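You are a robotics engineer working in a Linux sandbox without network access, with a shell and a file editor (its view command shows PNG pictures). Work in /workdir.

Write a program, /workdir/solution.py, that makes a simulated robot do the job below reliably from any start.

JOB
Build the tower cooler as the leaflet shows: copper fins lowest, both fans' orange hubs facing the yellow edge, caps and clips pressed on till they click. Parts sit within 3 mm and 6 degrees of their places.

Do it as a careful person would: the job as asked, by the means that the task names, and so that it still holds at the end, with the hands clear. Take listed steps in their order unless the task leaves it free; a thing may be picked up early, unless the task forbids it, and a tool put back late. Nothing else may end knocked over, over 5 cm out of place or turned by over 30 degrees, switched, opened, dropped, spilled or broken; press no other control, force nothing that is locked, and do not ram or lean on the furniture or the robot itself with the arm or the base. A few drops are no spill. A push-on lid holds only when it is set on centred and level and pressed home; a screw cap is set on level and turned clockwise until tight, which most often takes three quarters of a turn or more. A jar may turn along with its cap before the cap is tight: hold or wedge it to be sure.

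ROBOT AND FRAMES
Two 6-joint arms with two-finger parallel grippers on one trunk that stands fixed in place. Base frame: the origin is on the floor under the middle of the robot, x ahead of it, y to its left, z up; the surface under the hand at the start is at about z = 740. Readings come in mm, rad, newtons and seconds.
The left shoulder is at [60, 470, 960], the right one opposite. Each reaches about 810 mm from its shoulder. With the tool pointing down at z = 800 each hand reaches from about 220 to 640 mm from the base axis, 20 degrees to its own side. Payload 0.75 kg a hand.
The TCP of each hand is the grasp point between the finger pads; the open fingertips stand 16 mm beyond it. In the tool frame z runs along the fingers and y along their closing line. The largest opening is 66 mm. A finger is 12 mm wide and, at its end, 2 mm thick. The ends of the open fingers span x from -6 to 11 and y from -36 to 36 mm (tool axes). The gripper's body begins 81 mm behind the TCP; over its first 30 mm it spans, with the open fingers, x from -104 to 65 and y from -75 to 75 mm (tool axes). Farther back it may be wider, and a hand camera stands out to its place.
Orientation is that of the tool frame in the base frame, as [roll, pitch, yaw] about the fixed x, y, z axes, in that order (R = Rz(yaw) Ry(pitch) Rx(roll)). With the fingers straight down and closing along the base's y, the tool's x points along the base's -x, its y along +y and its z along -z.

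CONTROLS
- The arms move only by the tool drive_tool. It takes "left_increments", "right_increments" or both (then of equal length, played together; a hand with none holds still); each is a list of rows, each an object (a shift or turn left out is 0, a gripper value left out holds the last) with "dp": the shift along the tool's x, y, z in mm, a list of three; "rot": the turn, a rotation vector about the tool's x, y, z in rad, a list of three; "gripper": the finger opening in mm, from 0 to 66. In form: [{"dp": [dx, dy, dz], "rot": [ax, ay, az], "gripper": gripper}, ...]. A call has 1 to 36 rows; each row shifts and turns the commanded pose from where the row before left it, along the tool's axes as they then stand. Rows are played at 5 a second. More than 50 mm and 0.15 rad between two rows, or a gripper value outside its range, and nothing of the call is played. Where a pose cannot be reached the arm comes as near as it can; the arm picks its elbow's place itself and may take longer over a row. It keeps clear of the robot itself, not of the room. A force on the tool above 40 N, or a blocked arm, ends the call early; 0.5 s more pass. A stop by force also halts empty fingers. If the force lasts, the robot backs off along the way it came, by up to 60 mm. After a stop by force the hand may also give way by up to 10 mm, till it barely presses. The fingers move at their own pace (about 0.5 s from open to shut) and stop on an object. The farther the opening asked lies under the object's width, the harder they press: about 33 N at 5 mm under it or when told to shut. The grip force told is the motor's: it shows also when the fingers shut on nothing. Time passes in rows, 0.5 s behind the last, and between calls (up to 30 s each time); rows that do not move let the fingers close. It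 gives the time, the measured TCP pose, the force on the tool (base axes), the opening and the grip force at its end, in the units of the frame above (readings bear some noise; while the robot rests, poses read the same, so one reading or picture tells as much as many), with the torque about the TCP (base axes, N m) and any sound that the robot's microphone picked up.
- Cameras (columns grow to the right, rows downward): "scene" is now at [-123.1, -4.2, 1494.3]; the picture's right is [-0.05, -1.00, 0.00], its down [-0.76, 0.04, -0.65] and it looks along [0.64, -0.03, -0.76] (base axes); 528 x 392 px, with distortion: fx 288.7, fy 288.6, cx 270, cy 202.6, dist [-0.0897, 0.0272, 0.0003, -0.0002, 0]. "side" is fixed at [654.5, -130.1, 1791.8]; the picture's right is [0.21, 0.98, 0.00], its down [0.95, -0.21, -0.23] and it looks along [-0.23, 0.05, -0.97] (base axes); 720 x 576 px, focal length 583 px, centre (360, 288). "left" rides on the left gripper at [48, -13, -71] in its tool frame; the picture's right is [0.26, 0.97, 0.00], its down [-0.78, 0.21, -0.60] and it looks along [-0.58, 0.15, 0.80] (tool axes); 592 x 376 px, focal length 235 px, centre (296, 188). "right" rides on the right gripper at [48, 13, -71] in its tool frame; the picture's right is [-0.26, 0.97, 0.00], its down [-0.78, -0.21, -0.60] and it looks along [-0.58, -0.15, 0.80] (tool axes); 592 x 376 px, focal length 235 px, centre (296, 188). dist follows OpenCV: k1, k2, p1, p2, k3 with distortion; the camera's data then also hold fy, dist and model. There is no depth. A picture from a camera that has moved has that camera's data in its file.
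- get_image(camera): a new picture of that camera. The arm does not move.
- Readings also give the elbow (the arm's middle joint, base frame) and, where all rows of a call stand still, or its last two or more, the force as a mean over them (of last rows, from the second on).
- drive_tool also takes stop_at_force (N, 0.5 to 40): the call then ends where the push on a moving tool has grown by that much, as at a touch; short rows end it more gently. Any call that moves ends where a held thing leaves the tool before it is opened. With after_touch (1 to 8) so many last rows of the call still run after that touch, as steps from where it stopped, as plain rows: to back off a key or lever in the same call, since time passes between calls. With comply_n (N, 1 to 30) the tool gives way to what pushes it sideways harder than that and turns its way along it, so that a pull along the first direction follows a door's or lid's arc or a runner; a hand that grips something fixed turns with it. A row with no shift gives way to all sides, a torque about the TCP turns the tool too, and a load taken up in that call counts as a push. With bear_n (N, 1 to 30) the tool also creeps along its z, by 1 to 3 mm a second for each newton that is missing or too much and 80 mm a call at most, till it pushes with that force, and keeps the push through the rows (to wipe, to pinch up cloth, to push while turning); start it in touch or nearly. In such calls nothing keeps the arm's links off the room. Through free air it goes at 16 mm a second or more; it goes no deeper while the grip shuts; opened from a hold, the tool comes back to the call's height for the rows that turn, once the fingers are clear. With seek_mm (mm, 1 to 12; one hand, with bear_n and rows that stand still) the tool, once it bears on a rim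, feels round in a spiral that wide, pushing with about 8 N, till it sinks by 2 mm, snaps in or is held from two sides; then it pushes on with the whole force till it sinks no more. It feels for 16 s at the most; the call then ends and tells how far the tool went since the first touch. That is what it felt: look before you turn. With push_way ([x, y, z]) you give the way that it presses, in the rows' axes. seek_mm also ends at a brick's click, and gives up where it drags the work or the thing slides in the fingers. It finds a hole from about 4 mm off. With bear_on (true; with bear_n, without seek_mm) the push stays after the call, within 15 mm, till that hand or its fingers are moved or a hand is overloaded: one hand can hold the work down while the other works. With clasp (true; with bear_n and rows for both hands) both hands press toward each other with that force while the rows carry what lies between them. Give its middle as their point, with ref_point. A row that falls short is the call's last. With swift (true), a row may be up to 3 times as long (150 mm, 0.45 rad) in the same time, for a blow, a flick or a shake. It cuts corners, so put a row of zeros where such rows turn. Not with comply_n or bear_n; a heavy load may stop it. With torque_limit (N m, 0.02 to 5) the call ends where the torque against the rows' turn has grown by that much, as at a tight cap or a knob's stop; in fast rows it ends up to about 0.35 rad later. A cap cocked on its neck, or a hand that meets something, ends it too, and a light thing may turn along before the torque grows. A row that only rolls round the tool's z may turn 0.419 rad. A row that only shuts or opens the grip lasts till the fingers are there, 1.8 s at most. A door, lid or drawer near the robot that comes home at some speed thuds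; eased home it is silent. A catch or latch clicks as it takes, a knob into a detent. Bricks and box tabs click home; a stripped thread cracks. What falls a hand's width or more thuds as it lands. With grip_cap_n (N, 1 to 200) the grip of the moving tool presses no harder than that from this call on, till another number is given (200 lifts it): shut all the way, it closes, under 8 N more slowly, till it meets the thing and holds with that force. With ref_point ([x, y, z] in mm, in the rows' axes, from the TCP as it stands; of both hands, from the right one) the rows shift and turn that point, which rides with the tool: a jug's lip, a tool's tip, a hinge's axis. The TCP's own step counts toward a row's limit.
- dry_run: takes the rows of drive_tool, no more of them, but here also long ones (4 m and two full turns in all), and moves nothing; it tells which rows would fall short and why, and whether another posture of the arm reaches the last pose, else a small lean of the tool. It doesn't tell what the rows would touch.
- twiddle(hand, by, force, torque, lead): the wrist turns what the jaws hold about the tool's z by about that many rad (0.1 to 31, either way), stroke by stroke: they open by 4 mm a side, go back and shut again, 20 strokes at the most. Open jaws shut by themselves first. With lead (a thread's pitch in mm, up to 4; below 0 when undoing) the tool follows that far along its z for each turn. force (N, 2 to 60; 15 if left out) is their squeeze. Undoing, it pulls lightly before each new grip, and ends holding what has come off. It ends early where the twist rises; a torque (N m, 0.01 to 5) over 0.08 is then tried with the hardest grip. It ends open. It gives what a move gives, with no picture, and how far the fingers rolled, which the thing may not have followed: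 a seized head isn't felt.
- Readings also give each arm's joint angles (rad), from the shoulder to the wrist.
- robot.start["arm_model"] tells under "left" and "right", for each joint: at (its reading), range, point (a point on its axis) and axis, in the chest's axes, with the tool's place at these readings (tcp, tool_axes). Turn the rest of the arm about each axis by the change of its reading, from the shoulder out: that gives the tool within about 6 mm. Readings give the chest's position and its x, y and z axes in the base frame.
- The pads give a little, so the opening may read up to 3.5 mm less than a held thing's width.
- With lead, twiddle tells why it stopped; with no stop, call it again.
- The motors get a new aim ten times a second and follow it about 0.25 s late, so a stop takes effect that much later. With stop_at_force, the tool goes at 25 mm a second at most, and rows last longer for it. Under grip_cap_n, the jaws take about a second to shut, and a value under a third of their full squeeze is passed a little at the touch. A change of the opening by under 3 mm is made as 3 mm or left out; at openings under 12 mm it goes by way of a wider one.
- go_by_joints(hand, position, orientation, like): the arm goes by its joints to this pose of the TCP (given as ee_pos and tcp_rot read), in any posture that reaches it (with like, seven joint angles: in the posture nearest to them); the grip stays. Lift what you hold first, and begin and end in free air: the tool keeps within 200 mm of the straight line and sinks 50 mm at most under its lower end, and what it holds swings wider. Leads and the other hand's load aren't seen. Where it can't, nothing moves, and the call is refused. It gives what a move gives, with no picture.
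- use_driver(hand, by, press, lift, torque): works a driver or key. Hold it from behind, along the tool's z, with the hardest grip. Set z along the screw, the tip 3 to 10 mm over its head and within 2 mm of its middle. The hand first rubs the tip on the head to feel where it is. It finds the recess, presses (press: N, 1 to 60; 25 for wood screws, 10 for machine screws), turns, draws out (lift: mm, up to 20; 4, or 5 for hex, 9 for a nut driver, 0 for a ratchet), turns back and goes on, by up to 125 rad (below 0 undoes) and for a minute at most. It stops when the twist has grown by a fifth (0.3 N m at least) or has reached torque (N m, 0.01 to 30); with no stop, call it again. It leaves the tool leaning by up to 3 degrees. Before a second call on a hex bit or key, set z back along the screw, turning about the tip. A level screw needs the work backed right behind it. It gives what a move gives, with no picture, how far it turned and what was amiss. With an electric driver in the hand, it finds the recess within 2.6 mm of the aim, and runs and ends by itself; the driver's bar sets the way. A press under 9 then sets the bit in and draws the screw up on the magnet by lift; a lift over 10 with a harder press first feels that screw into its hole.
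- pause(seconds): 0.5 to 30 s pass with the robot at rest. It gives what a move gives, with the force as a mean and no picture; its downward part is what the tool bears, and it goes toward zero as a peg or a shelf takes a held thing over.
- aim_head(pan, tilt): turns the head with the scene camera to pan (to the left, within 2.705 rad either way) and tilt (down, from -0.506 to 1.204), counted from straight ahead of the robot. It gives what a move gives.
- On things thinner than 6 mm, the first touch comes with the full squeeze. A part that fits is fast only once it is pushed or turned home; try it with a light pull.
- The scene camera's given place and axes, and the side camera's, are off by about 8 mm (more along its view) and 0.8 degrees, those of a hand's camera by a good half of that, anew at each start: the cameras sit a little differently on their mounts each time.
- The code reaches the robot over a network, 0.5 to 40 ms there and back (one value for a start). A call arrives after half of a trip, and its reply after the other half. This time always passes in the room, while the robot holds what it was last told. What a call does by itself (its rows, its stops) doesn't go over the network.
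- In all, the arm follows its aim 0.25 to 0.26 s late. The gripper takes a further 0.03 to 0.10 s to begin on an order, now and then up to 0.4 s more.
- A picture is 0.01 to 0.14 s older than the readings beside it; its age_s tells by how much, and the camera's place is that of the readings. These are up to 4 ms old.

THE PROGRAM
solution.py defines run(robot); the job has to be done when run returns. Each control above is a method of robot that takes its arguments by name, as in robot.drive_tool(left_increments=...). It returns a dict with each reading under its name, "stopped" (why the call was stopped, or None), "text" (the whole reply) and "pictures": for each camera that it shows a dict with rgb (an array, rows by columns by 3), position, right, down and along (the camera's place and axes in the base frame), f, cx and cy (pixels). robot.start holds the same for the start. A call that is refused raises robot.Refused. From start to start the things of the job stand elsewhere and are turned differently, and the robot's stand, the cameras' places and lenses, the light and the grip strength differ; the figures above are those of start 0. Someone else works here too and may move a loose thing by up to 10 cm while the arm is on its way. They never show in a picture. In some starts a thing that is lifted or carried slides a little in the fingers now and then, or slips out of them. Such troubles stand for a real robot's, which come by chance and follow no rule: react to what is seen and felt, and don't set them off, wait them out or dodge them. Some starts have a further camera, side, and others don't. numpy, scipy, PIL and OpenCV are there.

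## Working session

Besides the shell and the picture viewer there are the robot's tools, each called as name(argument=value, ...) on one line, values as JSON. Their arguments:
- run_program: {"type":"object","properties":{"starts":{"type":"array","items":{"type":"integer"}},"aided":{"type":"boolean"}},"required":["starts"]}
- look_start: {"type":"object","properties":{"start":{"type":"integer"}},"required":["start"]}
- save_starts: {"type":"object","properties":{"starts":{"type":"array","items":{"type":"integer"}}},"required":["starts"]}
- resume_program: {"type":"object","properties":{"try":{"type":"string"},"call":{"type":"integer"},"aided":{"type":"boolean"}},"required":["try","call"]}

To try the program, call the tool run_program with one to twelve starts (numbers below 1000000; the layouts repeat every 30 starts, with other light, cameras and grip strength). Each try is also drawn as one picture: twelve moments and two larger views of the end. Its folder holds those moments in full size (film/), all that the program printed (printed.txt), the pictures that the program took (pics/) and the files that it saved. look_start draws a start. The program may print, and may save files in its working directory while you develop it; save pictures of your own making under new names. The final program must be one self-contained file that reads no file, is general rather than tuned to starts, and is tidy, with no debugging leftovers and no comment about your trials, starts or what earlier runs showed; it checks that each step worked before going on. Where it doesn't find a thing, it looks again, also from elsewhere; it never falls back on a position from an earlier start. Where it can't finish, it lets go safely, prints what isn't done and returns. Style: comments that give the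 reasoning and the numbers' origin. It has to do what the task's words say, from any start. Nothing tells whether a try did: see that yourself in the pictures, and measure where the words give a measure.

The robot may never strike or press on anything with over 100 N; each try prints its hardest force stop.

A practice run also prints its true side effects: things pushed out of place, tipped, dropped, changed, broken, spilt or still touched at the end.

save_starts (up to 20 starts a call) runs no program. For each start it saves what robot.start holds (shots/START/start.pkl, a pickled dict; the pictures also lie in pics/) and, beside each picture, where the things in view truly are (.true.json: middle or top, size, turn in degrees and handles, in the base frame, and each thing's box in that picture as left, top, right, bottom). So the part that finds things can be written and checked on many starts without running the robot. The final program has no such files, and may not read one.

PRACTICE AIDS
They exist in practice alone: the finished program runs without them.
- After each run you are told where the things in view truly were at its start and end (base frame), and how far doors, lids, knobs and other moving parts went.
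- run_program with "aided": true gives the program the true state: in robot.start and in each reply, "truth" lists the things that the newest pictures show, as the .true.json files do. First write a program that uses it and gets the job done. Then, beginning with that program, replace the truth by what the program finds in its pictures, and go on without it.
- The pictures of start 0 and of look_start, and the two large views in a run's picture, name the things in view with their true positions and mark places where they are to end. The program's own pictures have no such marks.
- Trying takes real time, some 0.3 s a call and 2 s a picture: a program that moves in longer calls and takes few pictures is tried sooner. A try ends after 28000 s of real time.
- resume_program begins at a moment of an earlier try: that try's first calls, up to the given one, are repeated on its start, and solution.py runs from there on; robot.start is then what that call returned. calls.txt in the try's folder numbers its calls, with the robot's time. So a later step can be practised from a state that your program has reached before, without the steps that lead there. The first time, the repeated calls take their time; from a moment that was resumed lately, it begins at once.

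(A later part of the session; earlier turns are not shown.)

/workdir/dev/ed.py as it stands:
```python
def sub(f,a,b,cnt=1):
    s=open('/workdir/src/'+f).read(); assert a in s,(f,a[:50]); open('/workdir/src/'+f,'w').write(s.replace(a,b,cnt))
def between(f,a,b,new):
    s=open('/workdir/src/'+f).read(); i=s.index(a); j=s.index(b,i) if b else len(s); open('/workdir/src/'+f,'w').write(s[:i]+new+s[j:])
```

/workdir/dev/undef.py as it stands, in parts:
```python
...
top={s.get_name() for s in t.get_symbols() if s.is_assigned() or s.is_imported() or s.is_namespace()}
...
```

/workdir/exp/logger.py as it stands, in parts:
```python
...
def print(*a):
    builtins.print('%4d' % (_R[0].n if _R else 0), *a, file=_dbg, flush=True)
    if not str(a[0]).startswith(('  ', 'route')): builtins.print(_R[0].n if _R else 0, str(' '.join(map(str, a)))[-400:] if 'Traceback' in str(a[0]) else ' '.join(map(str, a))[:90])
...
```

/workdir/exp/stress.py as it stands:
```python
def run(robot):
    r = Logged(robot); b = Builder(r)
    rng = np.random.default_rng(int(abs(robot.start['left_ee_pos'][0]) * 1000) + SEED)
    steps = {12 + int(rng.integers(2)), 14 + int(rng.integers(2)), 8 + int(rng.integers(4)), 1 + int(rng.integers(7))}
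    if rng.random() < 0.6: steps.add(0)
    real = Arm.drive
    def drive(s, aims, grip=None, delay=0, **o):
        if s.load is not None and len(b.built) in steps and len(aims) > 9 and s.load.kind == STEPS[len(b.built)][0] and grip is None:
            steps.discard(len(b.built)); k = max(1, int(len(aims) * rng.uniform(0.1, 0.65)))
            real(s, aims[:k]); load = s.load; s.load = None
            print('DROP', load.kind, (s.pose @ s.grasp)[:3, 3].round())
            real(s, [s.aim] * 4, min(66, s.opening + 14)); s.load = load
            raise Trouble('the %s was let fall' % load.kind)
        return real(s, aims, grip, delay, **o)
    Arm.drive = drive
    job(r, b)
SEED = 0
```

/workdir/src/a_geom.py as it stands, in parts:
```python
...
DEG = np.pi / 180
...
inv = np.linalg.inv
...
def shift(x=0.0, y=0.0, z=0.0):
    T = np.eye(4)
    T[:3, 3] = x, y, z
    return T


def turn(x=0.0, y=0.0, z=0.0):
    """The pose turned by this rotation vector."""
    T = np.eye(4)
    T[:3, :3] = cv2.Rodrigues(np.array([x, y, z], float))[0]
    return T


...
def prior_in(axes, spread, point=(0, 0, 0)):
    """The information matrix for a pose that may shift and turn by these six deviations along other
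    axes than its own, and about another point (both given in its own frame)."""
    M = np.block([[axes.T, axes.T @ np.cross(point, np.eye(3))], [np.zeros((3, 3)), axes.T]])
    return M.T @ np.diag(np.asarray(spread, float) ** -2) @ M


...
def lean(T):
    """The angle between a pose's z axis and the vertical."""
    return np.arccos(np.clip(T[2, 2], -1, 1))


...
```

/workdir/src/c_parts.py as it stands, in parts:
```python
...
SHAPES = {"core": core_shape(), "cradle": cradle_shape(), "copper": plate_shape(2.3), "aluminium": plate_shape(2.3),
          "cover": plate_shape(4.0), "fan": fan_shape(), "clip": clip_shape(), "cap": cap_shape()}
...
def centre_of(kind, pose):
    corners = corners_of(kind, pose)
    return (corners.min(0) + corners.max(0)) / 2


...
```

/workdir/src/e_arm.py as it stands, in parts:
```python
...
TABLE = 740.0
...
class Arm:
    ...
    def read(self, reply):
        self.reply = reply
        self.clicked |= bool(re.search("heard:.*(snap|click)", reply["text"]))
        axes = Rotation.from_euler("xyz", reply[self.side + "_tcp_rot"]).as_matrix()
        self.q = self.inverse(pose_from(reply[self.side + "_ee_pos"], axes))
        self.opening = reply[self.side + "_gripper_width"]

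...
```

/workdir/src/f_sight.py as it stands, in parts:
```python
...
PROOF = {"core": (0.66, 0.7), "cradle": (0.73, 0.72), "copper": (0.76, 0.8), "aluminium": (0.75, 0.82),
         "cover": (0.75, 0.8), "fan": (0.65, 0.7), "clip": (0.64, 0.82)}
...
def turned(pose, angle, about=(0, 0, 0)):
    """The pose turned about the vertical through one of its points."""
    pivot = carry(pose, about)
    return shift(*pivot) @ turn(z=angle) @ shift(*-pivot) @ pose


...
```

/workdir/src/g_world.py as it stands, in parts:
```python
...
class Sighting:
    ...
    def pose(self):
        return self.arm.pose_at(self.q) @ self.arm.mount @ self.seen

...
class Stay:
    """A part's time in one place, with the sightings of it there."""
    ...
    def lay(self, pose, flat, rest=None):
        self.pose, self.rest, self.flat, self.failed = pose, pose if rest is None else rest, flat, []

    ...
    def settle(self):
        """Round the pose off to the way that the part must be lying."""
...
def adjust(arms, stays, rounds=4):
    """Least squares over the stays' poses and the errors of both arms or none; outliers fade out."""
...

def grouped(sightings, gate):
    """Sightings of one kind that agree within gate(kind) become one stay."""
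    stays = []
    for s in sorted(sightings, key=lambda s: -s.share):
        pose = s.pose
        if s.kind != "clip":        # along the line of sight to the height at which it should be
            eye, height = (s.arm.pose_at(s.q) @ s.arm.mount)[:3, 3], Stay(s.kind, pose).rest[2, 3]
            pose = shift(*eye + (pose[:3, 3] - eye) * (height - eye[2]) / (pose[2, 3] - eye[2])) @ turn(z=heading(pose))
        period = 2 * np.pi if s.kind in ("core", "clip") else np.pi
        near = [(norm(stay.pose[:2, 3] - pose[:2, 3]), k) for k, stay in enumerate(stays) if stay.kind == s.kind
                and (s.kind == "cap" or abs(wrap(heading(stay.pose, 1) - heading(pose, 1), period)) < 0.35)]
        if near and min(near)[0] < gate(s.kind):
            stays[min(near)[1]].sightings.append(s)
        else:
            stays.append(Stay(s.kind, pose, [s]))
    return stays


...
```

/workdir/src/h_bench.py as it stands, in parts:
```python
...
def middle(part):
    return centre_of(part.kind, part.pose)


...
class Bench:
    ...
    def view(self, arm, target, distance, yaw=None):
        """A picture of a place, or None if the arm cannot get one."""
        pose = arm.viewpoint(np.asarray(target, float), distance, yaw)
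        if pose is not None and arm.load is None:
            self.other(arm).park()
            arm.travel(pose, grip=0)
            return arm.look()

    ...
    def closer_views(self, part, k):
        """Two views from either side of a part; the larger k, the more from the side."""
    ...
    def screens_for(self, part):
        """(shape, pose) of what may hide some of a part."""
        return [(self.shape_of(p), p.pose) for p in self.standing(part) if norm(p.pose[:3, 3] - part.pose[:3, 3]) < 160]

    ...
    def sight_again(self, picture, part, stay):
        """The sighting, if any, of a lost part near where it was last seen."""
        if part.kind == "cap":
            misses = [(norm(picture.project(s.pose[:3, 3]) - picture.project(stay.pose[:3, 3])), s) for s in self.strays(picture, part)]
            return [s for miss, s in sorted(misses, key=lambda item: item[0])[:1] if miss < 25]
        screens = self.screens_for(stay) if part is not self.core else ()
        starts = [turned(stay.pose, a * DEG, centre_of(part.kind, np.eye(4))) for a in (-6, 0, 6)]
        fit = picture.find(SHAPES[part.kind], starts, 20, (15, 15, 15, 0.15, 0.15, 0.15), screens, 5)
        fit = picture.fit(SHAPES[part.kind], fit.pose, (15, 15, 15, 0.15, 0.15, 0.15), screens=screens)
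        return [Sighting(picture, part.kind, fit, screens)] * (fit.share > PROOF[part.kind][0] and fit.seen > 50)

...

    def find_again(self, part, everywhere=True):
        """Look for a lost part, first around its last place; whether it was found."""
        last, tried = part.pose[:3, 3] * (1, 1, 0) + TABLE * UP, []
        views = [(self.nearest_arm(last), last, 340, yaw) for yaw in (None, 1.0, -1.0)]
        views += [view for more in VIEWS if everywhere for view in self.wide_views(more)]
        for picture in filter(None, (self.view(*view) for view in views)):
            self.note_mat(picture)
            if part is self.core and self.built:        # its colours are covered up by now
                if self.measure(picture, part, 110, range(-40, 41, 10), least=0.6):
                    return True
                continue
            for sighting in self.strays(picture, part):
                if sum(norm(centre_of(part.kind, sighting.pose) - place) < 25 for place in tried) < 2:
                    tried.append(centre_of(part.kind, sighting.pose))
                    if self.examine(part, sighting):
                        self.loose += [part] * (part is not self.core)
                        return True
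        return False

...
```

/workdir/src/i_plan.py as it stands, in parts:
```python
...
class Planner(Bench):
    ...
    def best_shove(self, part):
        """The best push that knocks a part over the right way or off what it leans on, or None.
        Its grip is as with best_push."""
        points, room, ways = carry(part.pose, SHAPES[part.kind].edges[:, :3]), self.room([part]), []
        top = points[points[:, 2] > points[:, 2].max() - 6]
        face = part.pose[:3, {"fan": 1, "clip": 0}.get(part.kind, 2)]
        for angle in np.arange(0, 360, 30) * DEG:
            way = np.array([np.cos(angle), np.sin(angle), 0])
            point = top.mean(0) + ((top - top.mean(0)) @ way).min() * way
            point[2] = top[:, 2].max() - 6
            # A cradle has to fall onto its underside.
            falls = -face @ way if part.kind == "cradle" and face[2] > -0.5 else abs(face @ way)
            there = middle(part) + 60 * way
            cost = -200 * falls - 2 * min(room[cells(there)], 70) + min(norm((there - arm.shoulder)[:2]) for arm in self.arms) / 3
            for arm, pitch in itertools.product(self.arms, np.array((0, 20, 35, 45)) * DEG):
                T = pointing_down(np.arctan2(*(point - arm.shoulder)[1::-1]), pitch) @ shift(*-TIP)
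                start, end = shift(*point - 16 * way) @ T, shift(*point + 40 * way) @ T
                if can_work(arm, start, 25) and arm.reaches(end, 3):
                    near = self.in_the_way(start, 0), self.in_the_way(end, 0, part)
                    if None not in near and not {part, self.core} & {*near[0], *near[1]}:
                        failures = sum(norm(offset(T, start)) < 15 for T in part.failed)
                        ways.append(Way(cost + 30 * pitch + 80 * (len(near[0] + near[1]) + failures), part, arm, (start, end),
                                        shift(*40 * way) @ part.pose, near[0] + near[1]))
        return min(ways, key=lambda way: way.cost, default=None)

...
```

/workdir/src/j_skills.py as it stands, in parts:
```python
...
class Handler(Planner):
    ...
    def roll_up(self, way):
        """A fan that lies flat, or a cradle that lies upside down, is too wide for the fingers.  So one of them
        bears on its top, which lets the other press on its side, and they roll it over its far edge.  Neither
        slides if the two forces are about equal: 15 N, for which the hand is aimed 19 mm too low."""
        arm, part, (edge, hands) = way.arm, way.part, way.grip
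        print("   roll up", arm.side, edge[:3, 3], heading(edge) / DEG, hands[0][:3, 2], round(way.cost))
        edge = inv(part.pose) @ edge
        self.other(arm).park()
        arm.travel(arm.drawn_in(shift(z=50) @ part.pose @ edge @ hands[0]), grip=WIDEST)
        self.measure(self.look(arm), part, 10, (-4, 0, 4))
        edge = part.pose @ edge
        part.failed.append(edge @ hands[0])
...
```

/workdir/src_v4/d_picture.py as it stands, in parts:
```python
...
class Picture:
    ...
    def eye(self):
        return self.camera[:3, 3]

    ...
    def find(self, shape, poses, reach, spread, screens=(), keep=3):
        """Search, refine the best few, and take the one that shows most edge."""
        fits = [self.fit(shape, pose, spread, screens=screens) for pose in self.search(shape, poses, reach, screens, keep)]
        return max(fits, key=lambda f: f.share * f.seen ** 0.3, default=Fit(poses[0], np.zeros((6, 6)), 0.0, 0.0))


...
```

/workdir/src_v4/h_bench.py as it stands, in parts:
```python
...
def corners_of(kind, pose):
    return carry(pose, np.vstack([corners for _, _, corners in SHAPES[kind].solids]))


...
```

```bash
cd /workdir; grep "examine" runs/040_start21/debug.txt | cut -c1-150 | head -60; cat src/f_sight.py | cut -c1-200
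```

```text
 759    examine fan [ 549.43 -258.29  743.62] 92 [(0.82, 1), (0.84, 6), (0.92, 30)] 1.41
 767    examine fan [ 539.22 -280.95  786.96] 12 [(0.81, 0)] 0.0
 773    examine fan [289.64 -67.16 906.54] 7 [(0.78, 0), (0.78, 353)] 0.0
 777    examine fan [314.42 -64.   882.73] 1 [(0.65, 0), (0.69, 573)] -0.08
 783    examine fan [ 545.72 -259.24  751.18] 90 [(0.87, 1), (0.91, 0), (0.9, 0)] 1.31
 802    examine fan [ 543.96 -262.04  750.34] 90 [(0.9, 1), (0.91, 0), (0.92, 0)] 1.37
 823    examine fan [ 543.75 -315.15  776.29] 0 [(0.81, 0), (0.79, 8), (0.73, 2)] 0.0
 827    examine fan [ 543.45 -314.93  777.55] 0 [(0.81, 0), (0.79, 10), (0.73, 3), (0.72, 1), (0.82, 6)] -0.63
 840    examine fan [ 543.32 -262.05  751.42] 89 [(0.86, 6), (0.92, 5), (0.91, 1)] 1.39
 861    examine fan [ 543.22 -315.25  776.33] 0 [(0.78, 0), (0.79, 31), (0.77, 1)] -0.31
 874    examine fan [ 542.96 -261.74  750.74] 90 [(0.87, 3), (0.92, 2), (0.89, 0)] 1.39
 895    examine fan [ 539.71 -314.07  780.13] 7 [(0.73, 3), (0.83, 34), (0.68, 1)] 0.0
 899    examine fan [ 539.5  -313.95  781.07] 6 [(0.73, 2), (0.83, 46), (0.68, 1), (0.7, 474), (0.83, 560)] -0.62
 903    examine fan [ 539.79 -314.03  780.43] 6 [(0.73, 3), (0.83, 40), (0.68, 1), (0.7, 212), (0.83, 559)] -0.81
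 909    examine fan [ 544.53 -313.88  775.46] 3 [(0.95, 24), (0.8, 3), (0.65, 38)] 0.0
 913    examine fan [ 543.29 -314.47  777.68] 1 [(0.95, 2), (0.8, 28), (0.65, 111), (0.69, 5), (0.81, 2)] -0.64
 926    examine fan [ 483.02 -287.94  781.09] 3 [(0.88, 4), (0.86, 8)] 0.0
 930    examine fan [ 483.02 -287.95  781.07] 3 [(0.88, 4), (0.86, 8)] 0.0
 934    examine fan [ 483.02 -287.95  781.07] 3 [(0.88, 4), (0.86, 8)] 0.0
 947    examine fan [ 539.54 -314.07  781.29] 6 [(0.8, 17), (0.77, 40), (0.71, 0)] 0.0
 951    examine fan [ 539.59 -314.05  781.49] 6 [(0.8, 19), (0.77, 36), (0.71, 2), (0.69, 400), (0.82, 468)] -0.63
 955    examine fan [ 539.95 -314.17  780.57] 6 [(0.8, 23), (0.77, 29), (0.71, 2), (0.7, 165), (0.82, 537)] -0.81
 968    examine fan [ 542.38 -261.64  751.58] 89 [(0.88, 10), (0.92, 8), (0.9, 2)] 1.39
 989    examine fan [ 481.01 -265.84  788.97] 13 [(0.83, 0), (0.81, 356)] 0.0
 993    examine fan [ 543.19 -313.96  777.86] 0 [(0.78, 2), (0.85, 4), (0.75, 4)] -0.32
1006    examine fan [ 545.66 -315.05  774.78] 4 [(0.8, 1), (0.82, 65), (0.72, 22)] 0.0
1010    examine fan [ 544.91 -314.87  776.36] 3 [(0.8, 0), (0.72, 32), (0.71, 94), (0.83, 103)] -0.63
1016    examine fan [ 545.09 -313.66  774.07] 1 [(0.95, 1), (0.82, 1), (0.71, 194)] 0.0
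1020    examine fan [ 543.66 -313.81  777.34] 0 [(0.95, 2), (0.82, 6), (0.71, 2), (0.81, 2)] -0.64
1033    examine fan [ 541.68 -260.6   750.66] 90 [(0.87, 2), (0.9, 1), (0.89, 0)] 1.39
1054    examine fan [ 542.86 -313.6   776.5 ] 1 [(0.85, 0), (0.97, 5), (0.77, 1)] 0.0
1058    examine fan [ 542.57 -313.54  777.78] 0 [(0.85, 1), (0.97, 10), (0.77, 2), (0.7, 5), (0.82, 3)] -0.63
1071    examine fan [ 544.81 -314.94  775.19] 4 [(0.79, 1), (0.85, 133), (0.7, 29)] 0.0
1075    examine fan [ 544.44 -314.75  776.03] 3 [(0.79, 0), (0.7, 40), (0.71, 96), (0.82, 117)] -0.64
1081    examine fan [ 545.46 -313.21  773.77] 4 [(0.95, 3), (0.86, 3), (0.72, 142)] 0.0
1085    examine fan [ 542.87 -313.45  777.46] 1 [(0.95, 2), (0.86, 3), (0.7, 3), (0.86, 4)] -0.65
1098    examine fan [ 541.57 -258.19  750.87] 90 [(0.86, 1), (0.91, 0), (0.91, 1)] 1.39
1116    examine fan [ 541.03 -258.32  750.4 ] 90 [(0.85, 1), (0.88, 1), (0.89, 0)] 1.37
# ======================================================================================
# Sighting parts anywhere in a picture: colours propose, edges decide.
# ======================================================================================
MAT = np.array([83.0, 142.0, 148.0])    # the mat's usual colour serves as the white balance


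@functools.lru_cache(1)
def colours(picture):
    """Masks by name.  Hue is in degrees, saturation runs to 1 and value to 255."""
    def split(rgb):
        h, s, v = cv2.split(cv2.cvtColor(rgb, cv2.COLOR_RGB2HSV))
        return h, s, v, (h > 165) & (h < 200) & (s > 0.3) & (v > 50) & (picture.blind == 0)

    rgb = picture.image
    mat = split(rgb)[3]
    if mat.sum() > 1500:
        rgb = (rgb * MAT / np.median(rgb[mat], axis=0)).astype(np.float32)
    h, s, v, mat = split(rgb)
    warmth = (rgb[..., 0] - rgb[..., 2]) / (v + 1)
    copper = (h >= 11) & (h < 34) & (s > 0.38) & (v > 45)
    dark = (v < 55) | ((v < 110) & (s < 0.3))
    return {"mat": mat, "copper": copper, "dark": dark, "frame": dark | copper,
            "red": ((h > 340) | (h < 11)) & (s > 0.35) & (v > 45),
            "yellow": (h > 38) & (h < 75) & (s > 0.42) & (v > 110),
            "blue": (h > 208) & (h < 245) & (s > 0.42) & (v > 55),
            "pale": (v > 125) & (s < 0.25) & (warmth < 0.1)}


def ring(x, y, z):
    points = lattice(np.linspace(-x, x, 6), np.linspace(-y, y, 5), z)
    return points[(np.abs(points[:, 0]) == x) | (np.abs(points[:, 1]) == y)]


def plate_paint(colour):
    return [(colour, True, lattice((-34, -25, -8, 8, 25, 34), (-16, -5, 5, 16), PLATE)), (colour, False, ring(47, 29, 4))]


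# For each kind: (colour, whether it must be there or must not, points in the part's frame).
PAINT = {
    "copper": plate_paint("copper"), "aluminium": plate_paint("pale"), "cover": plate_paint("blue"),
    "cradle": [("pale", True, lattice((-38, -10, 10, 38), (-45, -18, 18, 45), 17)), ("pale", False, ring(53, 60, 11))],
    "core": [("copper", True, lattice((-32, 0, 32), (-13, 13), BLOCK_TOP)),
             ("yellow", True, lattice(np.linspace(-54, 54, 7), -51.5, 16)),
             ("dark", True, lattice((-57, 57), (-38, 34, 47), 16))],
    "fan": [("frame", True, np.vstack([lattice((-35, -18, 0, 18, 35), (-8, 8), 78), lattice((-35, 35), (-8, 8), (4, 14, 66))])),
            ("frame", False, np.vstack([ring(46, 18, 82), ring(46, 18, 0)]))],
    "clip": [("red", True, np.vstack([lattice(0, np.linspace(-47, 47, 7), 20), lattice(0, 0, (4, 8, 12))])),
             ("red", False, np.vstack([lattice(0, (-45, -25, 0, 25, 45), 33), lattice(0, (-30, -18, 18, 30), 6)]))]}
# How each kind is found lying: packs lie on pegs in a tray, a clip on its side, where the
# socket props it up by 6 degrees.  Each is (pose, turn after which it looks the same).
RESTS = {"copper": (shift(z=TABLE + 15), np.pi), "aluminium": (shift(z=TABLE + 15), np.pi),
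         "cover": (shift(z=TABLE), np.pi), "cradle": (shift(z=TABLE), np.pi), "core": (shift(z=TABLE), 2 * np.pi),
         "fan": (shift(z=TABLE), np.pi), "clip": (shift(z=TABLE + 10) @ turn(y=96 * DEG), 2 * np.pi)}
# And how else it may lie after a fall.
TUMBLES = {"fan": [(turn(x=90 * DEG), np.pi / 2)], "clip": [(np.eye(4), np.pi), (turn(y=np.pi), np.pi)],
           "cradle": [(turn(x=np.pi), np.pi), (turn(x=90 * DEG), 2 * np.pi), (turn(y=90 * DEG), 2 * np.pi)],
           **dict.fromkeys(("copper", "aluminium", "cover"), [(turn(x=90 * DEG), np.pi)])}
Lie = collections.namedtuple("Lie", "rest period paint")
# The least share of edges and agreement of colours at which a sighting is believed.
PROOF = {"core": (0.66, 0.7), "cradle": (0.73, 0.72), "copper": (0.76, 0.8), "aluminium": (0.75, 0.82),
         "cover": (0.75, 0.8), "fan": (0.65, 0.7), "clip": (0.64, 0.82)}
BENCH = lattice(np.arange(170, 800, 4), np.arange(-640, 520, 4), 0)


def painted(picture, patches, pose, slides=np.zeros((1, 3))):
    """For each slide of the pose, how well each patch agrees; what is out of sight counts half."""
    scores = []
    for colour, wanted, points in patches:
        pixels = picture.project(carry(pose, points) + slides[:, None])
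        scores.append(np.where(picture.shows(pixels), picture.at(colours(picture)[colour], pixels) == wanted, 0.5).mean(1))
    return np.array(scores)


def lies_of(kind):
    """The ways in which a part can lie, the usual one first."""
    lies, inside = [Lie(*RESTS[kind], PAINT[kind])], PAINT[kind][0]
    for axes, period in TUMBLES.get(kind, ()):
        x, y, z = np.ptp(corners_of(kind, axes), axis=0) / 2
        rest = shift(*(TABLE + z) * UP - centre_of(kind, axes)) @ axes
        around = np.vstack([ring(x + 6, y + 6, height) for height in (TABLE, TABLE + 2 * z)])
        lies.append(Lie(rest, period, [inside, (inside[0], False, carry(inv(rest), around))]))
    return lies


def proposals(picture, lie, least, places):
    """Poses at these places at which the colours look like a part that lies this way, best first."""
    (colour, _, points), found = lie.paint[0], []
    pixels = picture.project(places + (0, 0, carry(lie.rest, points)[:, 2].max()))
    seeds = places[picture.shows(pixels) & picture.at(cv2.dilate(colours(picture)[colour].astype(np.uint8), np.ones((3, 3))) > 0, pixels)]
    for yaw in np.arange(0, lie.period - 0.01, 10 * DEG):
        pose = turn(z=yaw) @ lie.rest
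        middle = shift(*-carry(pose, points).mean(0)[:2]) @ pose
        slides = seeds[painted(picture, [(colour, True, points[::3])], middle, seeds)[0] > 0.65]
        scores = painted(picture, lie.paint, middle, slides)
        good = (scores[0] > 0.7) & (scores.min(0) > 0.45) & (scores.mean(0) > least)
        found += [(score, slide, middle) for score, slide in zip(scores.mean(0)[good], slides[good])]
    found.sort(key=lambda item: -item[0])
    kept = []
    for score, slide, middle in found:
        if len(kept) < 7 and all(norm(slide - other) > 24 for other, _ in kept):
            kept.append((slide, shift(*slide) @ middle))
    return [pose for _, pose in kept]


def turned(pose, angle, about=(0, 0, 0)):
    """The pose turned about the vertical through one of its points."""
    pivot = carry(pose, about)
    return shift(*pivot) @ turn(z=angle) @ shift(*-pivot) @ pose


def sighted(picture, kind, lie, tumbled=False, places=BENCH):
    """Fits for the parts of a kind that the picture shows well.  What has tumbled may lie higher
    or lower than it should, or lean on something."""
    shape, (least_share, least_paint), found = SHAPES[kind], PROOF[kind], []
    spread, tilts = (8, 15, 8, 0.15, 0.15, 0.15) if kind == "clip" else (15, 15, 8, 0.03, 0.03, 0.15), [(0, 0)]
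    if tumbled:
        spread, least_paint = (15, 15, 15, 0.25, 0.25, 0.25), least_paint - 0.08
        tilts += [(0.3, 0), (-0.3, 0), (0, 0.25), (0, -0.25)]
    for pose in proposals(picture, lie, least_paint - 0.04, places):
        pivot = pose @ inv(lie.rest) @ shift(*centre_of(kind, lie.rest))
        starts = [pivot @ turn(*tilt, a * DEG) @ inv(pivot) @ pose for a in (-8, 0, 8) for tilt in tilts]
        fit = picture.find(shape, starts, 7, spread, keep=1 + len(tilts))
        if tumbled:
            fit = picture.fit(shape, fit.pose, spread)
        in_view = fit.seen / picture.edges_of(shape, fit.pose, whole=True)[:, 13].sum()
        if fit.share > least_share and in_view > 0.55 and painted(picture, lie.paint, fit.pose).mean() > least_paint:
            found.append(fit)
    return found


def distinct(fits, place):
    """The fits, best first, less those whose place(pose) is that of a better one."""
    fits = sorted(fits, key=lambda fit: -fit.share)
    return [fit for k, fit in enumerate(fits) if all(norm(place(fit.pose) - place(better.pose)) > 22 for better in fits[:k])]


def parts_in(picture):
    """(kind, fit) for all that lies as usual."""
    return ([(kind, fit) for kind in PROOF for fit in distinct(sighted(picture, kind, lies_of(kind)[0]), lambda pose: pose[:3, 3])]
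            + [("cap", fit) for fit in caps_in(picture)])


def caps_in(picture, grounds=()):
    """Fits for the pale blobs of a cap's size, on the bench or on one of the grounds (shape, pose).
    Each pins down only the line of sight."""
    pale = colours(picture)["pale"].astype(np.uint8)
    count, labels, stats, middles = cv2.connectedComponentsWithStats(pale)
    thickness = cv2.distanceTransform(pale, cv2.DIST_L2, 5)
    found = []
    for i in np.flatnonzero(stats[1:, cv2.CC_STAT_AREA] > 10) + 1:
        x, y, w, h, area = stats[i]
        place = picture.on_plane(middles[i], TABLE + 12)
        for shape, pose in grounds:
            ray = np.linspace(picture.eye, place, 200)
            hits = ray[shape.depth(carry(inv(pose), ray - 10 * UP)) > 0]
            place = hits[0] if len(hits) else place
        sight = place - picture.eye
        scale = sight @ picture.camera[:3, 2] / picture.focal                 # mm per pixel
        size = area * scale ** 2 * (unit(sight) @ picture.camera[:3, 2])      # a cap shows 113 to 180 square mm
        radius = thickness[y:y + h, x:x + w][labels[y:y + h, x:x + w] == i].max() * scale
        if (65 < size < 300 and radius > 3.8 and area > 0.5 * w * h and picture.shows(np.array([[x, y], [x + w, y + h]])).all()
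                and (place[:2] > BENCH[0, :2]).all() and (place[:2] < BENCH[-1, :2]).all()):
            info = np.zeros((6, 6))
            info[:3, :3] = (np.eye(3) - np.outer(unit(sight), unit(sight))) / (1.0 + scale) ** 2
            found.append(Fit(shift(*place - 10 * UP), info, 0.8, 1.0))
    return found


def tilt_of(pose):
    """Degrees: 0 for what is upright, 90 for what lies on its side, 180 for what is upside down."""
    return 90 * round(lean(pose) / (90 * DEG))


def cap_at(place, tilt, yaw=0.0):
    """The pose of a cap with its middle at this place."""
    return shift(*place) @ turn(z=yaw) @ turn(y=tilt * DEG) @ shift(z=-6)


def on_mat(kind, tilt):
    """How a part rests on the mat, upright or with this tilt."""
    if kind == "cap":
        return cap_at((0, 0, TABLE + 6), tilt)
    return shift(z=TABLE + 7.7) @ turn(y=96 * DEG) if kind == "clip" and tilt else shift(z=TABLE)


def cap_merit(picture, fit):
    """From above, a cap on its side is nearly a square.  But its highlights run along its
    axis, and its open end is dark."""
    pose, eye = fit.pose, carry(inv(fit.pose), picture.eye) - (0, 0, 6)
    facing = unit(eye)[2]
    grey = picture.image.sum(2)
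    side = carry(pose, 6 * unit(eye * (1, 1, 0)) + lattice((-2, 0, 2), (-2, 0, 2), (3, 5, 7, 9)))
    axis = unit(picture.project(side[0] + pose[:3, 2]) - picture.project(side[0]))
    slopes = np.stack([picture.at(slope, picture.project(side)).sum(1) for slope in picture.slopes], 1)
    stripes = 1 - 2 * ((slopes @ axis) ** 2).sum() / ((slopes ** 2).sum() + 1) if abs(facing) < 0.7 else 0.0
    end = 12.3 * (facing > 0)
    centre = picture.at(grey, picture.project(carry(pose, lattice((-1, 1), (-1, 1), end)))).mean()
    rim = picture.at(grey, picture.project(carry(pose, np.c_[circle(0, 0, 4.4), np.full(20, end)]))).mean()
    hole = np.clip((0.85 - centre / (rim + 1)) / 0.15, -1, 1) if abs(facing) > 0.4 else 0.0
    return fit.share + 0.12 * min(stripes, 0.3) - 0.1 * np.sign(facing) * hole


def cap_near(picture, expected, reach):
    """The fit of a cap near the expected one, however it lies."""
    shape, place, fits = SHAPES["cap"], carry(expected, (0, 0, 6)), []
    yaw = heading(expected, 1) - np.pi / 2
    for tilt, turns in ((0, 1), (180, 1), (90, 12)):
        spread = (8, 8, 8, 0.3 if tilt == 90 else 0.01, 0.01, 0.01)
        for pose in picture.search(shape, [cap_at(place, tilt, yaw + k * np.pi / 6) for k in range(turns)], reach, keep=1 + turns):
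            fits.append(picture.fit(shape, pose, spread, (2.5, 1.5, 1.2)))
    fit = max(fits, key=lambda fit: cap_merit(picture, fit) + 0.06 * (fit.pose[:3, 2] @ expected[:3, 2] > 0.8))
    # So small a thing tells its distance badly, but it rests as expected, on the mat, or on a plate 8 mm thick.
    pixel, tilt, yaw = picture.project(carry(fit.pose, (0, 0, 6))), tilt_of(fit.pose), heading(fit.pose, 1) - np.pi / 2
    spread = (0.3, 5, 5, 0.1, 0.01, 0.01) if tilt == 90 else (5, 5, 0.3, 0.01, 0.01, 0.01)
    fits = [picture.fit(shape, cap_at(picture.on_plane(pixel, z), tilt, yaw), spread, (1.5, 1.2)) for z in (place[2], TABLE + 6, TABLE + 14)]
    print("   heights", [round(fit.share, 2) for fit in fits], round(place[2] - TABLE - 6))
    return max(fits, key=lambda fit: fit.share + 0.04 * (fit is fits[0]))


def hub_vote(picture, pose, screens):
    """Positive if this fan's orange hub is on its -y face, negative if on the other; 0 if the
    picture cannot tell."""
    eye = carry(inv(pose), picture.eye) - (0, 0, 40)
    side = np.sign(eye[1])
    facing = (abs(eye[1]) - 12.5) / norm(eye)
    points = carry(pose, lattice((-5, 0, 5), 12 * side, (35, 40, 45)))
    pixels = picture.project(points)
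    hidden = any(shape.hides(carry(inv(T), picture.eye), carry(inv(T), points)).any() for shape, T in screens)
    if facing < 0.15 or hidden or not picture.shows(pixels).all():
        return 0.0
    orange = picture.at(colours(picture)["copper"], pixels).mean()
    return -side * facing * (2 * orange - 0.5)
```

```bash
cd /workdir; grep -n "def fit" -A48 src/d_picture.py | cut -c1-190; grep -n "def find" -A10 src/d_picture.py | cut -c1-190; grep -n "def prior_in" -A6 src/*.py | cut -c1-190; cat src/l_fitting.py | cut -c1-200
```

```text
107:    def fit(self, shape, pose, spread, reaches=(4, 2.5, 1.5), screens=(), expected=None):
108-        """Refine a pose.  `spread` is how far it may lie from `expected` (six deviations or an
109-        information matrix).  Each edge point is drawn to the steps near it, ever more choosily."""
110-        prior = np.diag(np.asarray(spread, float) ** -2) if np.ndim(spread) == 1 else spread
111-        expected = pose if expected is None else expected
112-        for reach in reaches:
113-            e = self.edges_of(shape, pose, screens)
114-            if len(e) < 8:
115-                return Fit(pose, np.zeros((6, 6)), 0.0, 0.0)
116-            pixels, normals, J = self.linearise(e, pose)
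117-            places, merit = self.edges_near(pixels, normals, reach)
118-            x, x0 = np.zeros(6), offset(expected, pose)
119-            for width in np.geomspace(0.6 * reach, 0.3 * reach, 6):
120-                pull = merit * np.exp(-0.5 * ((places - (J @ x)[:, None]) / width) ** 2)
121-                total = pull.sum(1)
122-                # Neighbouring points err alike, so each counts as if it were off by twice the width.
123-                weight = e[:, 13] * total / (total + 0.2) / (2 * width) ** 2
124-                info = J.T @ (J * weight[:, None])
125-                x = np.linalg.solve(info + prior, J.T @ (weight * (pull * places).sum(1) / (total + 1e-9)) - prior @ x0)
126-            pose = pose @ step(x)
127-        found = (merit * np.exp(-0.5 * ((places - (J @ x)[:, None]) / 0.8) ** 2)).max(1)
128-        return Fit(pose, info, float(found @ e[:, 13] / e[:, 13].sum()), float(e[:, 13].sum()))
129-
130-    @functools.cached_property
131-    def maps(self):
132-        """For eight directions: how clearly an edge with that normal passes near each pixel."""
133-        (gx, gy), maps = self.slopes, []
134-        xx, xy, yy = (gx * gx).sum(2), (gx * gy).sum(2), (gy * gy).sum(2)
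135-        for a in np.arange(8) * np.pi / 8:
136-            energy = np.cos(a) ** 2 * xx + np.sin(2 * a) * xy + np.sin(a) ** 2 * yy
137-            clear = energy / (energy + (1.3 * self.faint) ** 2) * (energy / (xx + yy + 1e-3)) ** 3
138-            clear = cv2.dilate(clear.astype(np.float32), np.ones((2, 2), np.uint8), anchor=(0, 0))
139-            maps.append(cv2.GaussianBlur(clear, (0, 0), 0.9))
140-        return np.array(maps)
141-
142-    def search(self, shape, poses, reach, screens=(), keep=3):
143-        """Slide each of the poses level, up to `reach` either way; the best few, best first."""
144-        found = []
145-        for pose in poses:
146-            e = self.edges_of(shape, pose, screens, whole=True)
147-            if len(e) < 8:
148-                continue
149-            e = e[::len(e) // 140 + 1]
150-            _, normals, _ = self.linearise(e, pose)
151-            way = np.rint(np.arctan2(normals[:, 1], normals[:, 0]) * 8 / np.pi).astype(int) % 8
152-            pitch = 1.6 * norm(pose[:3, 3] - self.eye) / self.focal
153-            ticks = np.arange(-int(reach / pitch), int(reach / pitch) + 1) * pitch
154-            slides = np.stack(np.meshgrid(ticks, ticks, [0.0]), -1).reshape(-1, 3)
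155-            pixels = self.project(carry(pose, e[:, :3]) + slides[:, None])
166:    def find(self, shape, poses, reach, spread, screens=(), keep=3):
167-        """Search, refine the best few, and take the one that shows most edge."""
168-        fits = [self.fit(shape, pose, spread, screens=screens) for pose in self.search(shape, poses, reach, screens, keep)]
169-        return max(fits, key=lambda f: f.share * f.seen ** 0.3, default=Fit(poses[0], np.zeros((6, 6)), 0.0, 0.0))
170-
171-
172-def camera_mount(shots, nominal):
173-    """The camera's true pose in the tool frame, from where the dark fingers appear in these (picture's
174-    data, opening).  The mount is off by about 4.5 mm and 0.45 degrees, which is much for a grasp."""
175-    views, pose = [(Picture(data, nominal), finger_shape(opening)) for data, opening in shots], np.eye(4)
176-
src/a_geom.py:59:def prior_in(axes, spread, point=(0, 0, 0)):
src/a_geom.py-60-    """The information matrix for a pose that may shift and turn by these six deviations along other
src/a_geom.py-61-    axes than its own, and about another point (both given in its own frame)."""
src/a_geom.py-62-    M = np.block([[axes.T, axes.T @ np.cross(point, np.eye(3))], [np.zeros((3, 3)), axes.T]])
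src/a_geom.py-63-    return M.T @ np.diag(np.asarray(spread, float) ** -2) @ M
src/a_geom.py-64-
src/a_geom.py-65-


# ======================================================================================
# Fitting a part to the tower.  The rods' pointed tips catch a hole from 1.5 mm off, and the
# pockets' sloping rims a fan from 2 mm off.  The arm gives by about 1 mm for each newton,
# so aiming some millimetres past a rim is a gentle way to feel whether the load got by it.
# ======================================================================================
NUDGES = [(0, 0), (0, 0), (1.3, 0), (-1.3, 0), (0, 1.3), (0, -1.3)]     # a fresh look first, then a little aside


class Fitter(Hauler):
    def vantage(self, arm, T, point):
        """The pose near T from which the camera, looking past the load, best fixes this point of the tower."""
        picture, best = copy.copy(arm.picture), (np.inf, T)
        lever = np.c_[np.eye(3), np.cross(np.eye(3), point)][:2]
        for aside in lattice((0, 25, 60, 100), (-75, -50, -25, 0, 25, 50, 75), (0, 30)):
            pose = shift(*aside[0] * unit(T[:3, 0] * (1, 1, 0)) + aside[1] * T[:3, 1] + aside[2] * UP) @ T
            if not arm.reaches(pose, 3):
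                continue
            picture.camera = pose @ arm.mount
            e = picture.edges_of(self.tower, self.core.pose, [(SHAPES[arm.load.kind], pose @ arm.grasp)])
            if len(e) > 40:
                J = picture.linearise(e, self.core.pose)[2]
                variance = inv(J.T @ (J * e[:, 13:]) / 9 + np.diag(np.array([10, 10, 1.5, 0.004, 0.004, 0.1]) ** -2.0))
                doubt = np.trace(lever @ variance @ lever.T) + (0.004 * norm(aside)) ** 2
                if doubt < best[0]:
                    best = doubt, pose
        print("   vantage %.2f" % np.sqrt(best[0]), offset(T, best[1])[:3])
        return best[1]

    def seated(self, arm, seat):
        """The hand's pose with its load on this seat."""
        return self.core.pose @ seat @ inv(arm.grasp)

    def height_over(self, arm, T):
        return (arm.pose @ arm.grasp - T @ arm.grasp)[2, 3]

    def take_aim(self, arm, seat, entry):
        """Look at the load and the tower from over the place where they first meet, `entry` above the seat."""
        self.other(arm).park()
        arm.travel(self.vantage(arm, shift(z=entry + 18) @ self.seated(arm, seat), seat[:3, 3] + entry * UP))
        picture = self.regard_load(arm)
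        if not self.measure(picture, self.core, 10, (-4, 0, 4), [(SHAPES[arm.load.kind], arm.pose @ arm.grasp)], least=0.45):
            raise self.lose(self.core)

    def hover(self, arm, T, entry):
        """Come down to just over `entry`.  Ever smaller steps keep the joints' friction on one side,
        so that each step can correct the last."""
        for height in (16, 11, 8, 6, 4.5, 3, 2):
            arm.move(shift(z=entry + height) @ T, pace=15)
            miss = (arm.pose @ arm.grasp - T @ arm.grasp)[:3, 3]
            if height <= 6 and norm(miss[:2]) < 0.5:
                break
        print("   hover h", height, "miss", miss - entry * UP)

    def sinks(self, arm, T, height, slack):
        """Lower the load to this height over pose T; whether it gets within `slack` of it."""
        arm.move(shift(z=height) @ T, pace=5 if self.height_over(arm, T) - height < 25 else 10, free=False)
        print("   sinks to %.1f: %.1f" % (height, self.height_over(arm, T)), (offset(T, arm.pose) * (1, 1, 0, 57, 57, 57))[[0, 1, 3, 4, 5]], arm.clicked)
        return self.height_over(arm, T) < height + slack

    def thread(self, arm, seat):
        """Slide a plate down the six rods."""
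        entry = ROD_TOP - seat[2, 3]
        for nudge in NUDGES:
            self.take_aim(arm, seat, entry)
            T = self.seated(arm, seat @ shift(*nudge))
            self.hover(arm, T, entry)
            if self.sinks(arm, T, entry - 9, 4.5) and (self.sinks(arm, T, -3, 6.5) or self.sinks(arm, T, -10, 13.5)):
                return
            arm.move(shift(z=entry + 18) @ T, pace=10)
        raise Trouble("the %s does not go onto the rods" % arm.load.kind)

    def stir(self, arm, T, force, radius):
        """Bear down from the present height over pose T and circle, which lets a load slide off a slope or a ledge."""
        T, k = shift(z=(arm.pose - T)[2, 3]) @ T, np.arange(13)
        places = radius * np.minimum(1, (12 - k) / 4)[:, None] * np.c_[np.cos(k * np.pi / 4), np.sin(k * np.pi / 4)]
        arm.follow([arm.joints_for(shift(*place) @ T) for place in places], free=False, press=force)

    def works_down(self, arm, T, force, radius, height):
        """Stir for as long as the load keeps sinking; whether it gets down to this height over pose T."""
        stalls = 0
        while stalls < 2:
            before = self.height_over(arm, T)
            self.stir(arm, T, force, radius + stalls)
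            print("   stir %.1f -> %.1f" % (before, self.height_over(arm, T)), (arm.pose - T)[:2, 3], arm.reply[arm.side + "_force"], arm.clicked)
            if self.height_over(arm, T) < height:
                return True
            stalls += before - self.height_over(arm, T) < 1
        return False

    def creep(self, arm, T, height):
        """Lower the load toward this height over pose T, in steps so small that a contact does not
        push the hand aside; how far above it the load stays."""
        before, now = np.inf, self.height_over(arm, T)
        while now > height + 1 and before - now > 0.8:
            arm.move(shift(z=max(now - 4, height - 1)) @ T, pace=5, free=False)
            before, now = now, self.height_over(arm, T)
        print("   hop %.1f" % now, (inv(self.core.pose) @ arm.pose @ arm.grasp)[:2, 3], arm.reply[arm.side + "_force"])
        return now - height

    def slot(self, arm, seat):
        """Lower a fan into its pocket.  It keeps clear of the packs, whose edges would catch it, steps
        inward to miss the pocket's rim, and then outward to miss the deck's edge."""
        def place(outward):
            return self.seated(arm, shift(along, (outward + aside) * np.sign(seat[1, 3])) @ seat)

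        entry, rim = STACK_TOP - seat[2, 3], POCKET_DEPTH
        for tries in ([(0, 0), (0, 1.2), (1.5, 0), (-1.5, 0)], [(0, 0), (0, -1.2), (3, 0), (-3, 0)]):
            along = aside = 0
            self.take_aim(arm, seat, entry)
            self.hover(arm, place(3.5), entry)
            for along, aside in tries if self.sinks(arm, place(3.5), entry - 10, 5) else ():
                self.hover(arm, place(2.5), rim)
                arm.move(shift(z=rim - 0.5) @ place(0.5), pace=5, free=False)
                if self.creep(arm, place(0.3), rim - 4) < 1.8:
                    arm.move(shift(z=rim - 4) @ place(1.8), free=False)
                    if self.creep(arm, place(1.8), 0) < 3 or self.works_down(arm, place(1.8), 4, 1.5, 3):
                        # A fan that rests on a corner swings in the fingers and only seems to sink.
                        self.regard_load(arm)
                        if lean(arm.pose @ arm.grasp) < 4 * DEG:
                            return
            arm.move(shift(z=entry + 18) @ place(3.5), pace=12)
        raise Trouble("the fan does not go into its pocket")

    def push(self, arm, T, forces):
        """Push straight down over pose T with each force in turn, until there is a click."""
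        for force in forces:
            if arm.clicked or abs(arm.reply[arm.side + "_force"][2]) > 33:      # the robot stops itself at 40 N
                break
            q = arm.joints_for(shift(z=(arm.pose - T)[2, 3]) @ T)
            lead = arm.strain(q, -force * UP)
            arm.drive([q - sag(q) + lead + np.clip(lead / 0.01, -1, 1) * PLAY] * 2)
            print("   push", force, (arm.pose - T)[:3, 3], arm.reply[arm.side + "_force"], arm.opening, arm.clicked)
        arm.relax()

    def snap_on(self, arm, seat):
        """Put a cap or a clip on its rod, and push as hard as the pads' friction allows."""
        entry = ROD_TOP - seat[2, 3]
        first = entry + 5 * (arm.load.kind == "clip")       # its legs meet the fans before that
        arm.clicked = False
        for nudge in NUDGES:
            self.take_aim(arm, seat, first)
            T = self.seated(arm, seat) @ shift(*nudge)
            self.hover(arm, T, first)
            self.sinks(arm, T, entry - 3, 0)
            # A cap that is pushed while it sits on the rod's point cocks; a clip is kept square by its legs.
            if self.works_down(arm, T, 3, 1.5, 3.5) or arm.clicked or arm.load.kind == "clip":
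                self.push(arm, T, (6, 9, 12, 14))
                if arm.clicked or self.height_over(arm, T) < 4:
                    return
            arm.move(shift(z=first + 18) @ T, pace=10)
        raise Trouble("the %s does not go onto its rod" % arm.load.kind)

    def press_home(self, arm, kind, seat):
        """Press on the top with the shut fingertips.  Their lower corner goes on the middle, or the part would cock."""
        pose, T = self.core.pose @ seat, self.seated(arm, seat)
        corner = min(carry(T, [TIP + (x, 0, 0.057 * x) for x in (-4.5, 4.5)]), key=lambda point: point[2])
        T = shift(*np.r_[pose[:2, 3], corners_of(kind, pose)[:, 2].max()] - corner) @ T
        self.other(arm).park()
        arm.travel(shift(z=22) @ T, grip=0)
        self.hover(arm, T, 3)
        arm.move(T, pace=4, free=False)
        self.push(arm, T, (6, 10, 14, 18, 22, 26, 30))
        arm.move(shift(z=22) @ T)

    def tug(self, arm, seat):
        """Grip the part on its rod and pull lightly; whether it is fast.  If not, push it on afresh."""
        T = self.core.pose @ seat @ inv(arm.held)
        arm.move(shift(z=25) @ T, grip=arm.hold.width + 9)
        self.hover(arm, T, 0)
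        arm.move(shift(z=0.5) @ T, free=False)
        arm.set_grip(0)
        T = arm.pose
        arm.move(shift(z=5.5) @ T, pace=3, free=False)
        rise = (arm.pose - T)[2, 3]
        print("   tug", rise, arm.opening, arm.reply[arm.side + "_force"])
        if rise > 2.5:
            self.works_down(arm, T, 3, 1, 2)
        self.push(arm, T, (6, 9, 12, 14))
        arm.set_grip(arm.hold.width + 9)
        arm.move(shift(z=25) @ T)
        return rise < 2

    def views_of_seat(self, arm, kind, seat):
        """Pictures of a seat: from where the hand has let go, and then from the sides.  Only its face shows how a fan stands."""
        pose = self.core.pose @ seat
        arm.travel(arm.drawn_in(shift(z=ROD_TOP - seat[2, 3] + 20) @ self.seated(arm, seat)), floor=TABLE + ROD_TOP + 18)
        if kind != "fan":
            yield self.look(arm)
        inward = heading(self.core.pose, 1) + np.pi * (seat[1, 3] > 0)
        for aside in (0, 0.7, -0.7):
            looker = min(self.arms, key=lambda arm: abs(wrap(inward + aside - np.arctan2(*(pose[:2, 3] - arm.shoulder[:2])[::-1]))))
            yield self.view(looker, corners_of(kind, pose).mean(0), 190, inward + aside)

    def over_seat(self, arm, kind, seat):
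        """Look for a part on its seat, above it, or (a fan) with one end on the pocket's wall; a sighting, or None."""
        places = [shift(z=rise) for rise in np.arange(0, POCKET_DEPTH + 4 if kind == "fan" else ROD_TOP - seat[2, 3] + 4, 5)]
        if kind == "fan":
            places += [shift(end * x, 0, 7) @ turn(y=-end * swing * DEG) for end in (-1, 1) for x, swing in ((3, 6), (5, 11), (12, 11), (22, 13))]
        for picture in filter(None, self.views_of_seat(arm, kind, seat)):
            self.measure(picture, self.core, 8, (0,), [(SHAPES[kind], self.core.pose @ seat)])
            home, screens = self.core.pose @ seat, [(self.tower, self.core.pose)]
            fits = [picture.fit(SHAPES[kind], home @ place, (2, 1.5, 2.5, 0.03, 0.03, 0.02), screens=screens) for place in places]
            fit = max(fits, key=lambda fit: fit.share + 0.1 * (fit is fits[0]))
            print("   over_seat", kind, round(fit.share, 2), round(fit.seen), fits.index(fit), offset(home, fit.pose) * (1, 1, 1, 57, 57, 57))
            if fit.share > 0.55 and (fit.pose - home)[2, 3] > -5:       # lower down it would be the layer below
                return Sighting(picture, kind, fit, screens)
        return None

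    def is_on(self, arm, part, seat, felt):
        """Whether a part that has left the hand is on its seat; if not, it is loose again.  What was
        felt to go on is doubted only if it is seen elsewhere."""
        def near():
            home = self.core.pose @ seat
            print("   near", offset(home, part.pose) * (1, 1, 1, 57, 57, 57))
            return (norm(middle(part) - centre_of(part.kind, home)) < (4.5 if part.kind == "fan" or not felt else 7)
                    and (part.kind != "fan" or norm(offset(home, part.pose)[3:]) < 5 * DEG))

        sighting = self.over_seat(arm, part.kind, seat)
        if sighting is None:
            if self.find_again(part, everywhere=not felt):
                return False
            if not felt:
                raise Failure("a %s has been dropped and cannot be found" % part.kind)
            return True
        part.lay(sighting.pose, False)
        if near() and sighting.hub > -0.3:
            return True
        # One picture tells a distance poorly.
        if part.kind != "cap" and (near() if self.examine(part, sighting) else felt):
            return True
        self.loose.append(part)
        return False
```

```bash
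cd /workdir; python - <<'E'
exec(open('/workdir/dev/ed.py').read())
between('h_bench.py','        screens = self.screens_for(stay) if part is not self.core else ()','    def find_again','''        def fit_from(pose, spread):
            starts = [turned(pose, a * DEG, centre_of(part.kind, np.eye(4))) for a in (-6, 0, 6)]
            fit = picture.find(SHAPES[part.kind], starts, 20, spread, screens, 5)
            return picture.fit(SHAPES[part.kind], fit.pose, spread, screens=screens)

        screens = self.screens_for(stay) if part is not self.core else ()
        fit, square = fit_from(stay.pose, (15, 15, 15, 0.15, 0.15, 0.15)), grounded(part.kind, stay.pose)
        if square is not None:      # that is how most things come to rest, so it is believed if it fits about as well
            other = fit_from(square, prior_in(inv(square)[:3, :3], (15, 15, 2, 0.008, 0.008, 0.15)))
            fit = other if other.share > fit.share - 0.04 else fit
        return [Sighting(picture, part.kind, fit, screens)] * (fit.share > PROOF[part.kind][0] and fit.seen > 50)

    def examine(self, part, sighting):
        """Whether further views bear out this sighting of a lost part; if so it gets its new pose."""
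        sightings = [sighting]
        stay = consensus(sightings)
        for k in range(3):
            for picture in filter(None, (self.view(*view) for view in self.closer_views(stay, k))):
                sightings += self.sight_again(picture, part, stay)
                stay = consensus(sightings)
            print("   examine", part.kind, middle(stay), round(lean(stay.pose) / DEG), [(round(s.share, 2), s in stay.sightings) for s in sightings], round(stay.hub, 2))
            if len(stay.sightings) <= k + 1:
                return False
            if not stay.doubtful:
                break
        if stay.doubtful or corners_of(part.kind, stay.pose)[:, 2].min() < TABLE - 7:
            return False
        stay.settle()
        part.pose, part.flat, part.rest = stay.pose, stay.flat, stay.rest
        return True

''')
sub('g_world.py','''def grouped(sightings, gate):''','''def consensus(sightings):
    """The stay on which most of these sightings of one part agree, however it may lie."""
    stays = [Stay(s.kind, s.pose, sightings) for s in sightings[::-1]]
    for stay in stays:
        stay.lay(stay.pose, False)
        adjust([], [stay])
        stay.sightings = [s for s in sightings if s.misfit < 50]
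    best = max(stays, key=lambda stay: stay.evidence)
    adjust([], [best])
    return best


def grouped(sightings, gate):''')
sub('f_sight.py','''def cap_merit(picture, fit):''','''def grounded(kind, pose):
    """The pose with the lowest face square on the mat, if it is within 15 degrees and 8 mm of that; else None."""
    up = pose[2, :3]
    square = pose @ turn(*np.cross(np.sign(up) * (np.abs(up) > np.cos(15 * DEG)), up))
    square = shift(*(centre_of(kind, pose) - centre_of(kind, square))[:2], TABLE - corners_of(kind, square)[:, 2].min()) @ square
    near = np.abs(up).max() > np.cos(15 * DEG) and abs(centre_of(kind, square) - centre_of(kind, pose))[2] < 8
    return square if near and kind != "clip" else None


def cap_merit(picture, fit):''')
sub('i_plan.py','''                start, end = shift(*point - 16 * way) @ T, shift(*point + 40 * way) @ T
''','''                start, end = shift(*point - 16 * way) @ T, shift(*point + stroke * way) @ T
''')
sub('i_plan.py','''            point = top.mean(0) + ((top - top.mean(0)) @ way).min() * way
''','''            stroke = 30 - ((top - top.mean(0)) @ way).min()
            point = top.mean(0) + (30 - stroke) * way
''')
s=open('/workdir/src/j_skills.py').read().replace('PRESS_','13').replace('CAP_','13')
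open('/workdir/src/j_skills.py','w').write(s)
sub('j_skills.py','''slides if the two forces are about equal: 15 N, for which the hand is aimed 19 mm too low."""''','''slides if the two forces are about equal."""''')
E
sed -n '/def roll_up/,/def set_right/p' src/j_skills.py; grep -n "def turn" -A6 src/a_geom.py; cp -r src src_v5; ./mk.sh exp/stress.py
```

```text
    def roll_up(self, way):
        """A fan that lies flat, or a cradle that lies upside down, is too wide for the fingers.  So one of them
        bears on its top, which lets the other press on its side, and they roll it over its far edge.  Neither
        slides if the two forces are about equal."""
        arm, part, (edge, hands) = way.arm, way.part, way.grip
        print("   roll up", arm.side, edge[:3, 3], heading(edge) / DEG, hands[0][:3, 2], round(way.cost))
        edge = inv(part.pose) @ edge
        self.other(arm).park()
        arm.travel(arm.drawn_in(shift(z=50) @ part.pose @ edge @ hands[0]), grip=WIDEST)
        self.measure(self.look(arm), part, 10, (-4, 0, 4))
        edge = part.pose @ edge
        part.failed.append(edge @ hands[0])
        for aside, height in ((3, 20), (3, 6), (-2, 2), (0, -3)):
            arm.move(edge @ shift(0, aside, height) @ hands[0], pace=10 if height > 5 else 4, free=height > 5)
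        try:
            arm.move(arm.pose, press=13)
            arm.set_grip(58, grip_cap_n=13)
            print("   rolled", arm.opening, arm.reply[arm.side + "_force"], arm.reply[arm.side + "_grasp_force"])
            for stage in (hands[1:2], hands[2:len(ROLL)]):
                arm.move(*(edge @ T for T in stage), press=13)
                print("   rolled", arm.opening, arm.reply[arm.side + "_force"], arm.reply[arm.side + "_grasp_force"], (arm.pose - edge @ stage[-1])[:3, 3])
                if arm.opening < 59:
                    raise Trouble("the fingers slid off the %s" % part.kind)
            arm.move(*(edge @ T for T in hands[len(ROLL):]), pace=6, press=7)
            print("   tipped", (arm.pose - edge @ hands[-1])[:3, 3])
        finally:
            self.lose(part)
            arm.relax()
            arm.set_grip(WIDEST, grip_cap_n=200)
        arm.move(shift(z=8) @ arm.pose, arm.drawn_in(shift(z=8) @ arm.pose @ shift(z=-50)), pace=10)

    def set_right(self, part):
37:def turn(x=0.0, y=0.0, z=0.0):
38-    """The pose turned by this rotation vector."""
39-    T = np.eye(4)
40-    T[:3, :3] = cv2.Rodrigues(np.array([x, y, z], float))[0]
41-    return T
42-
43-
```

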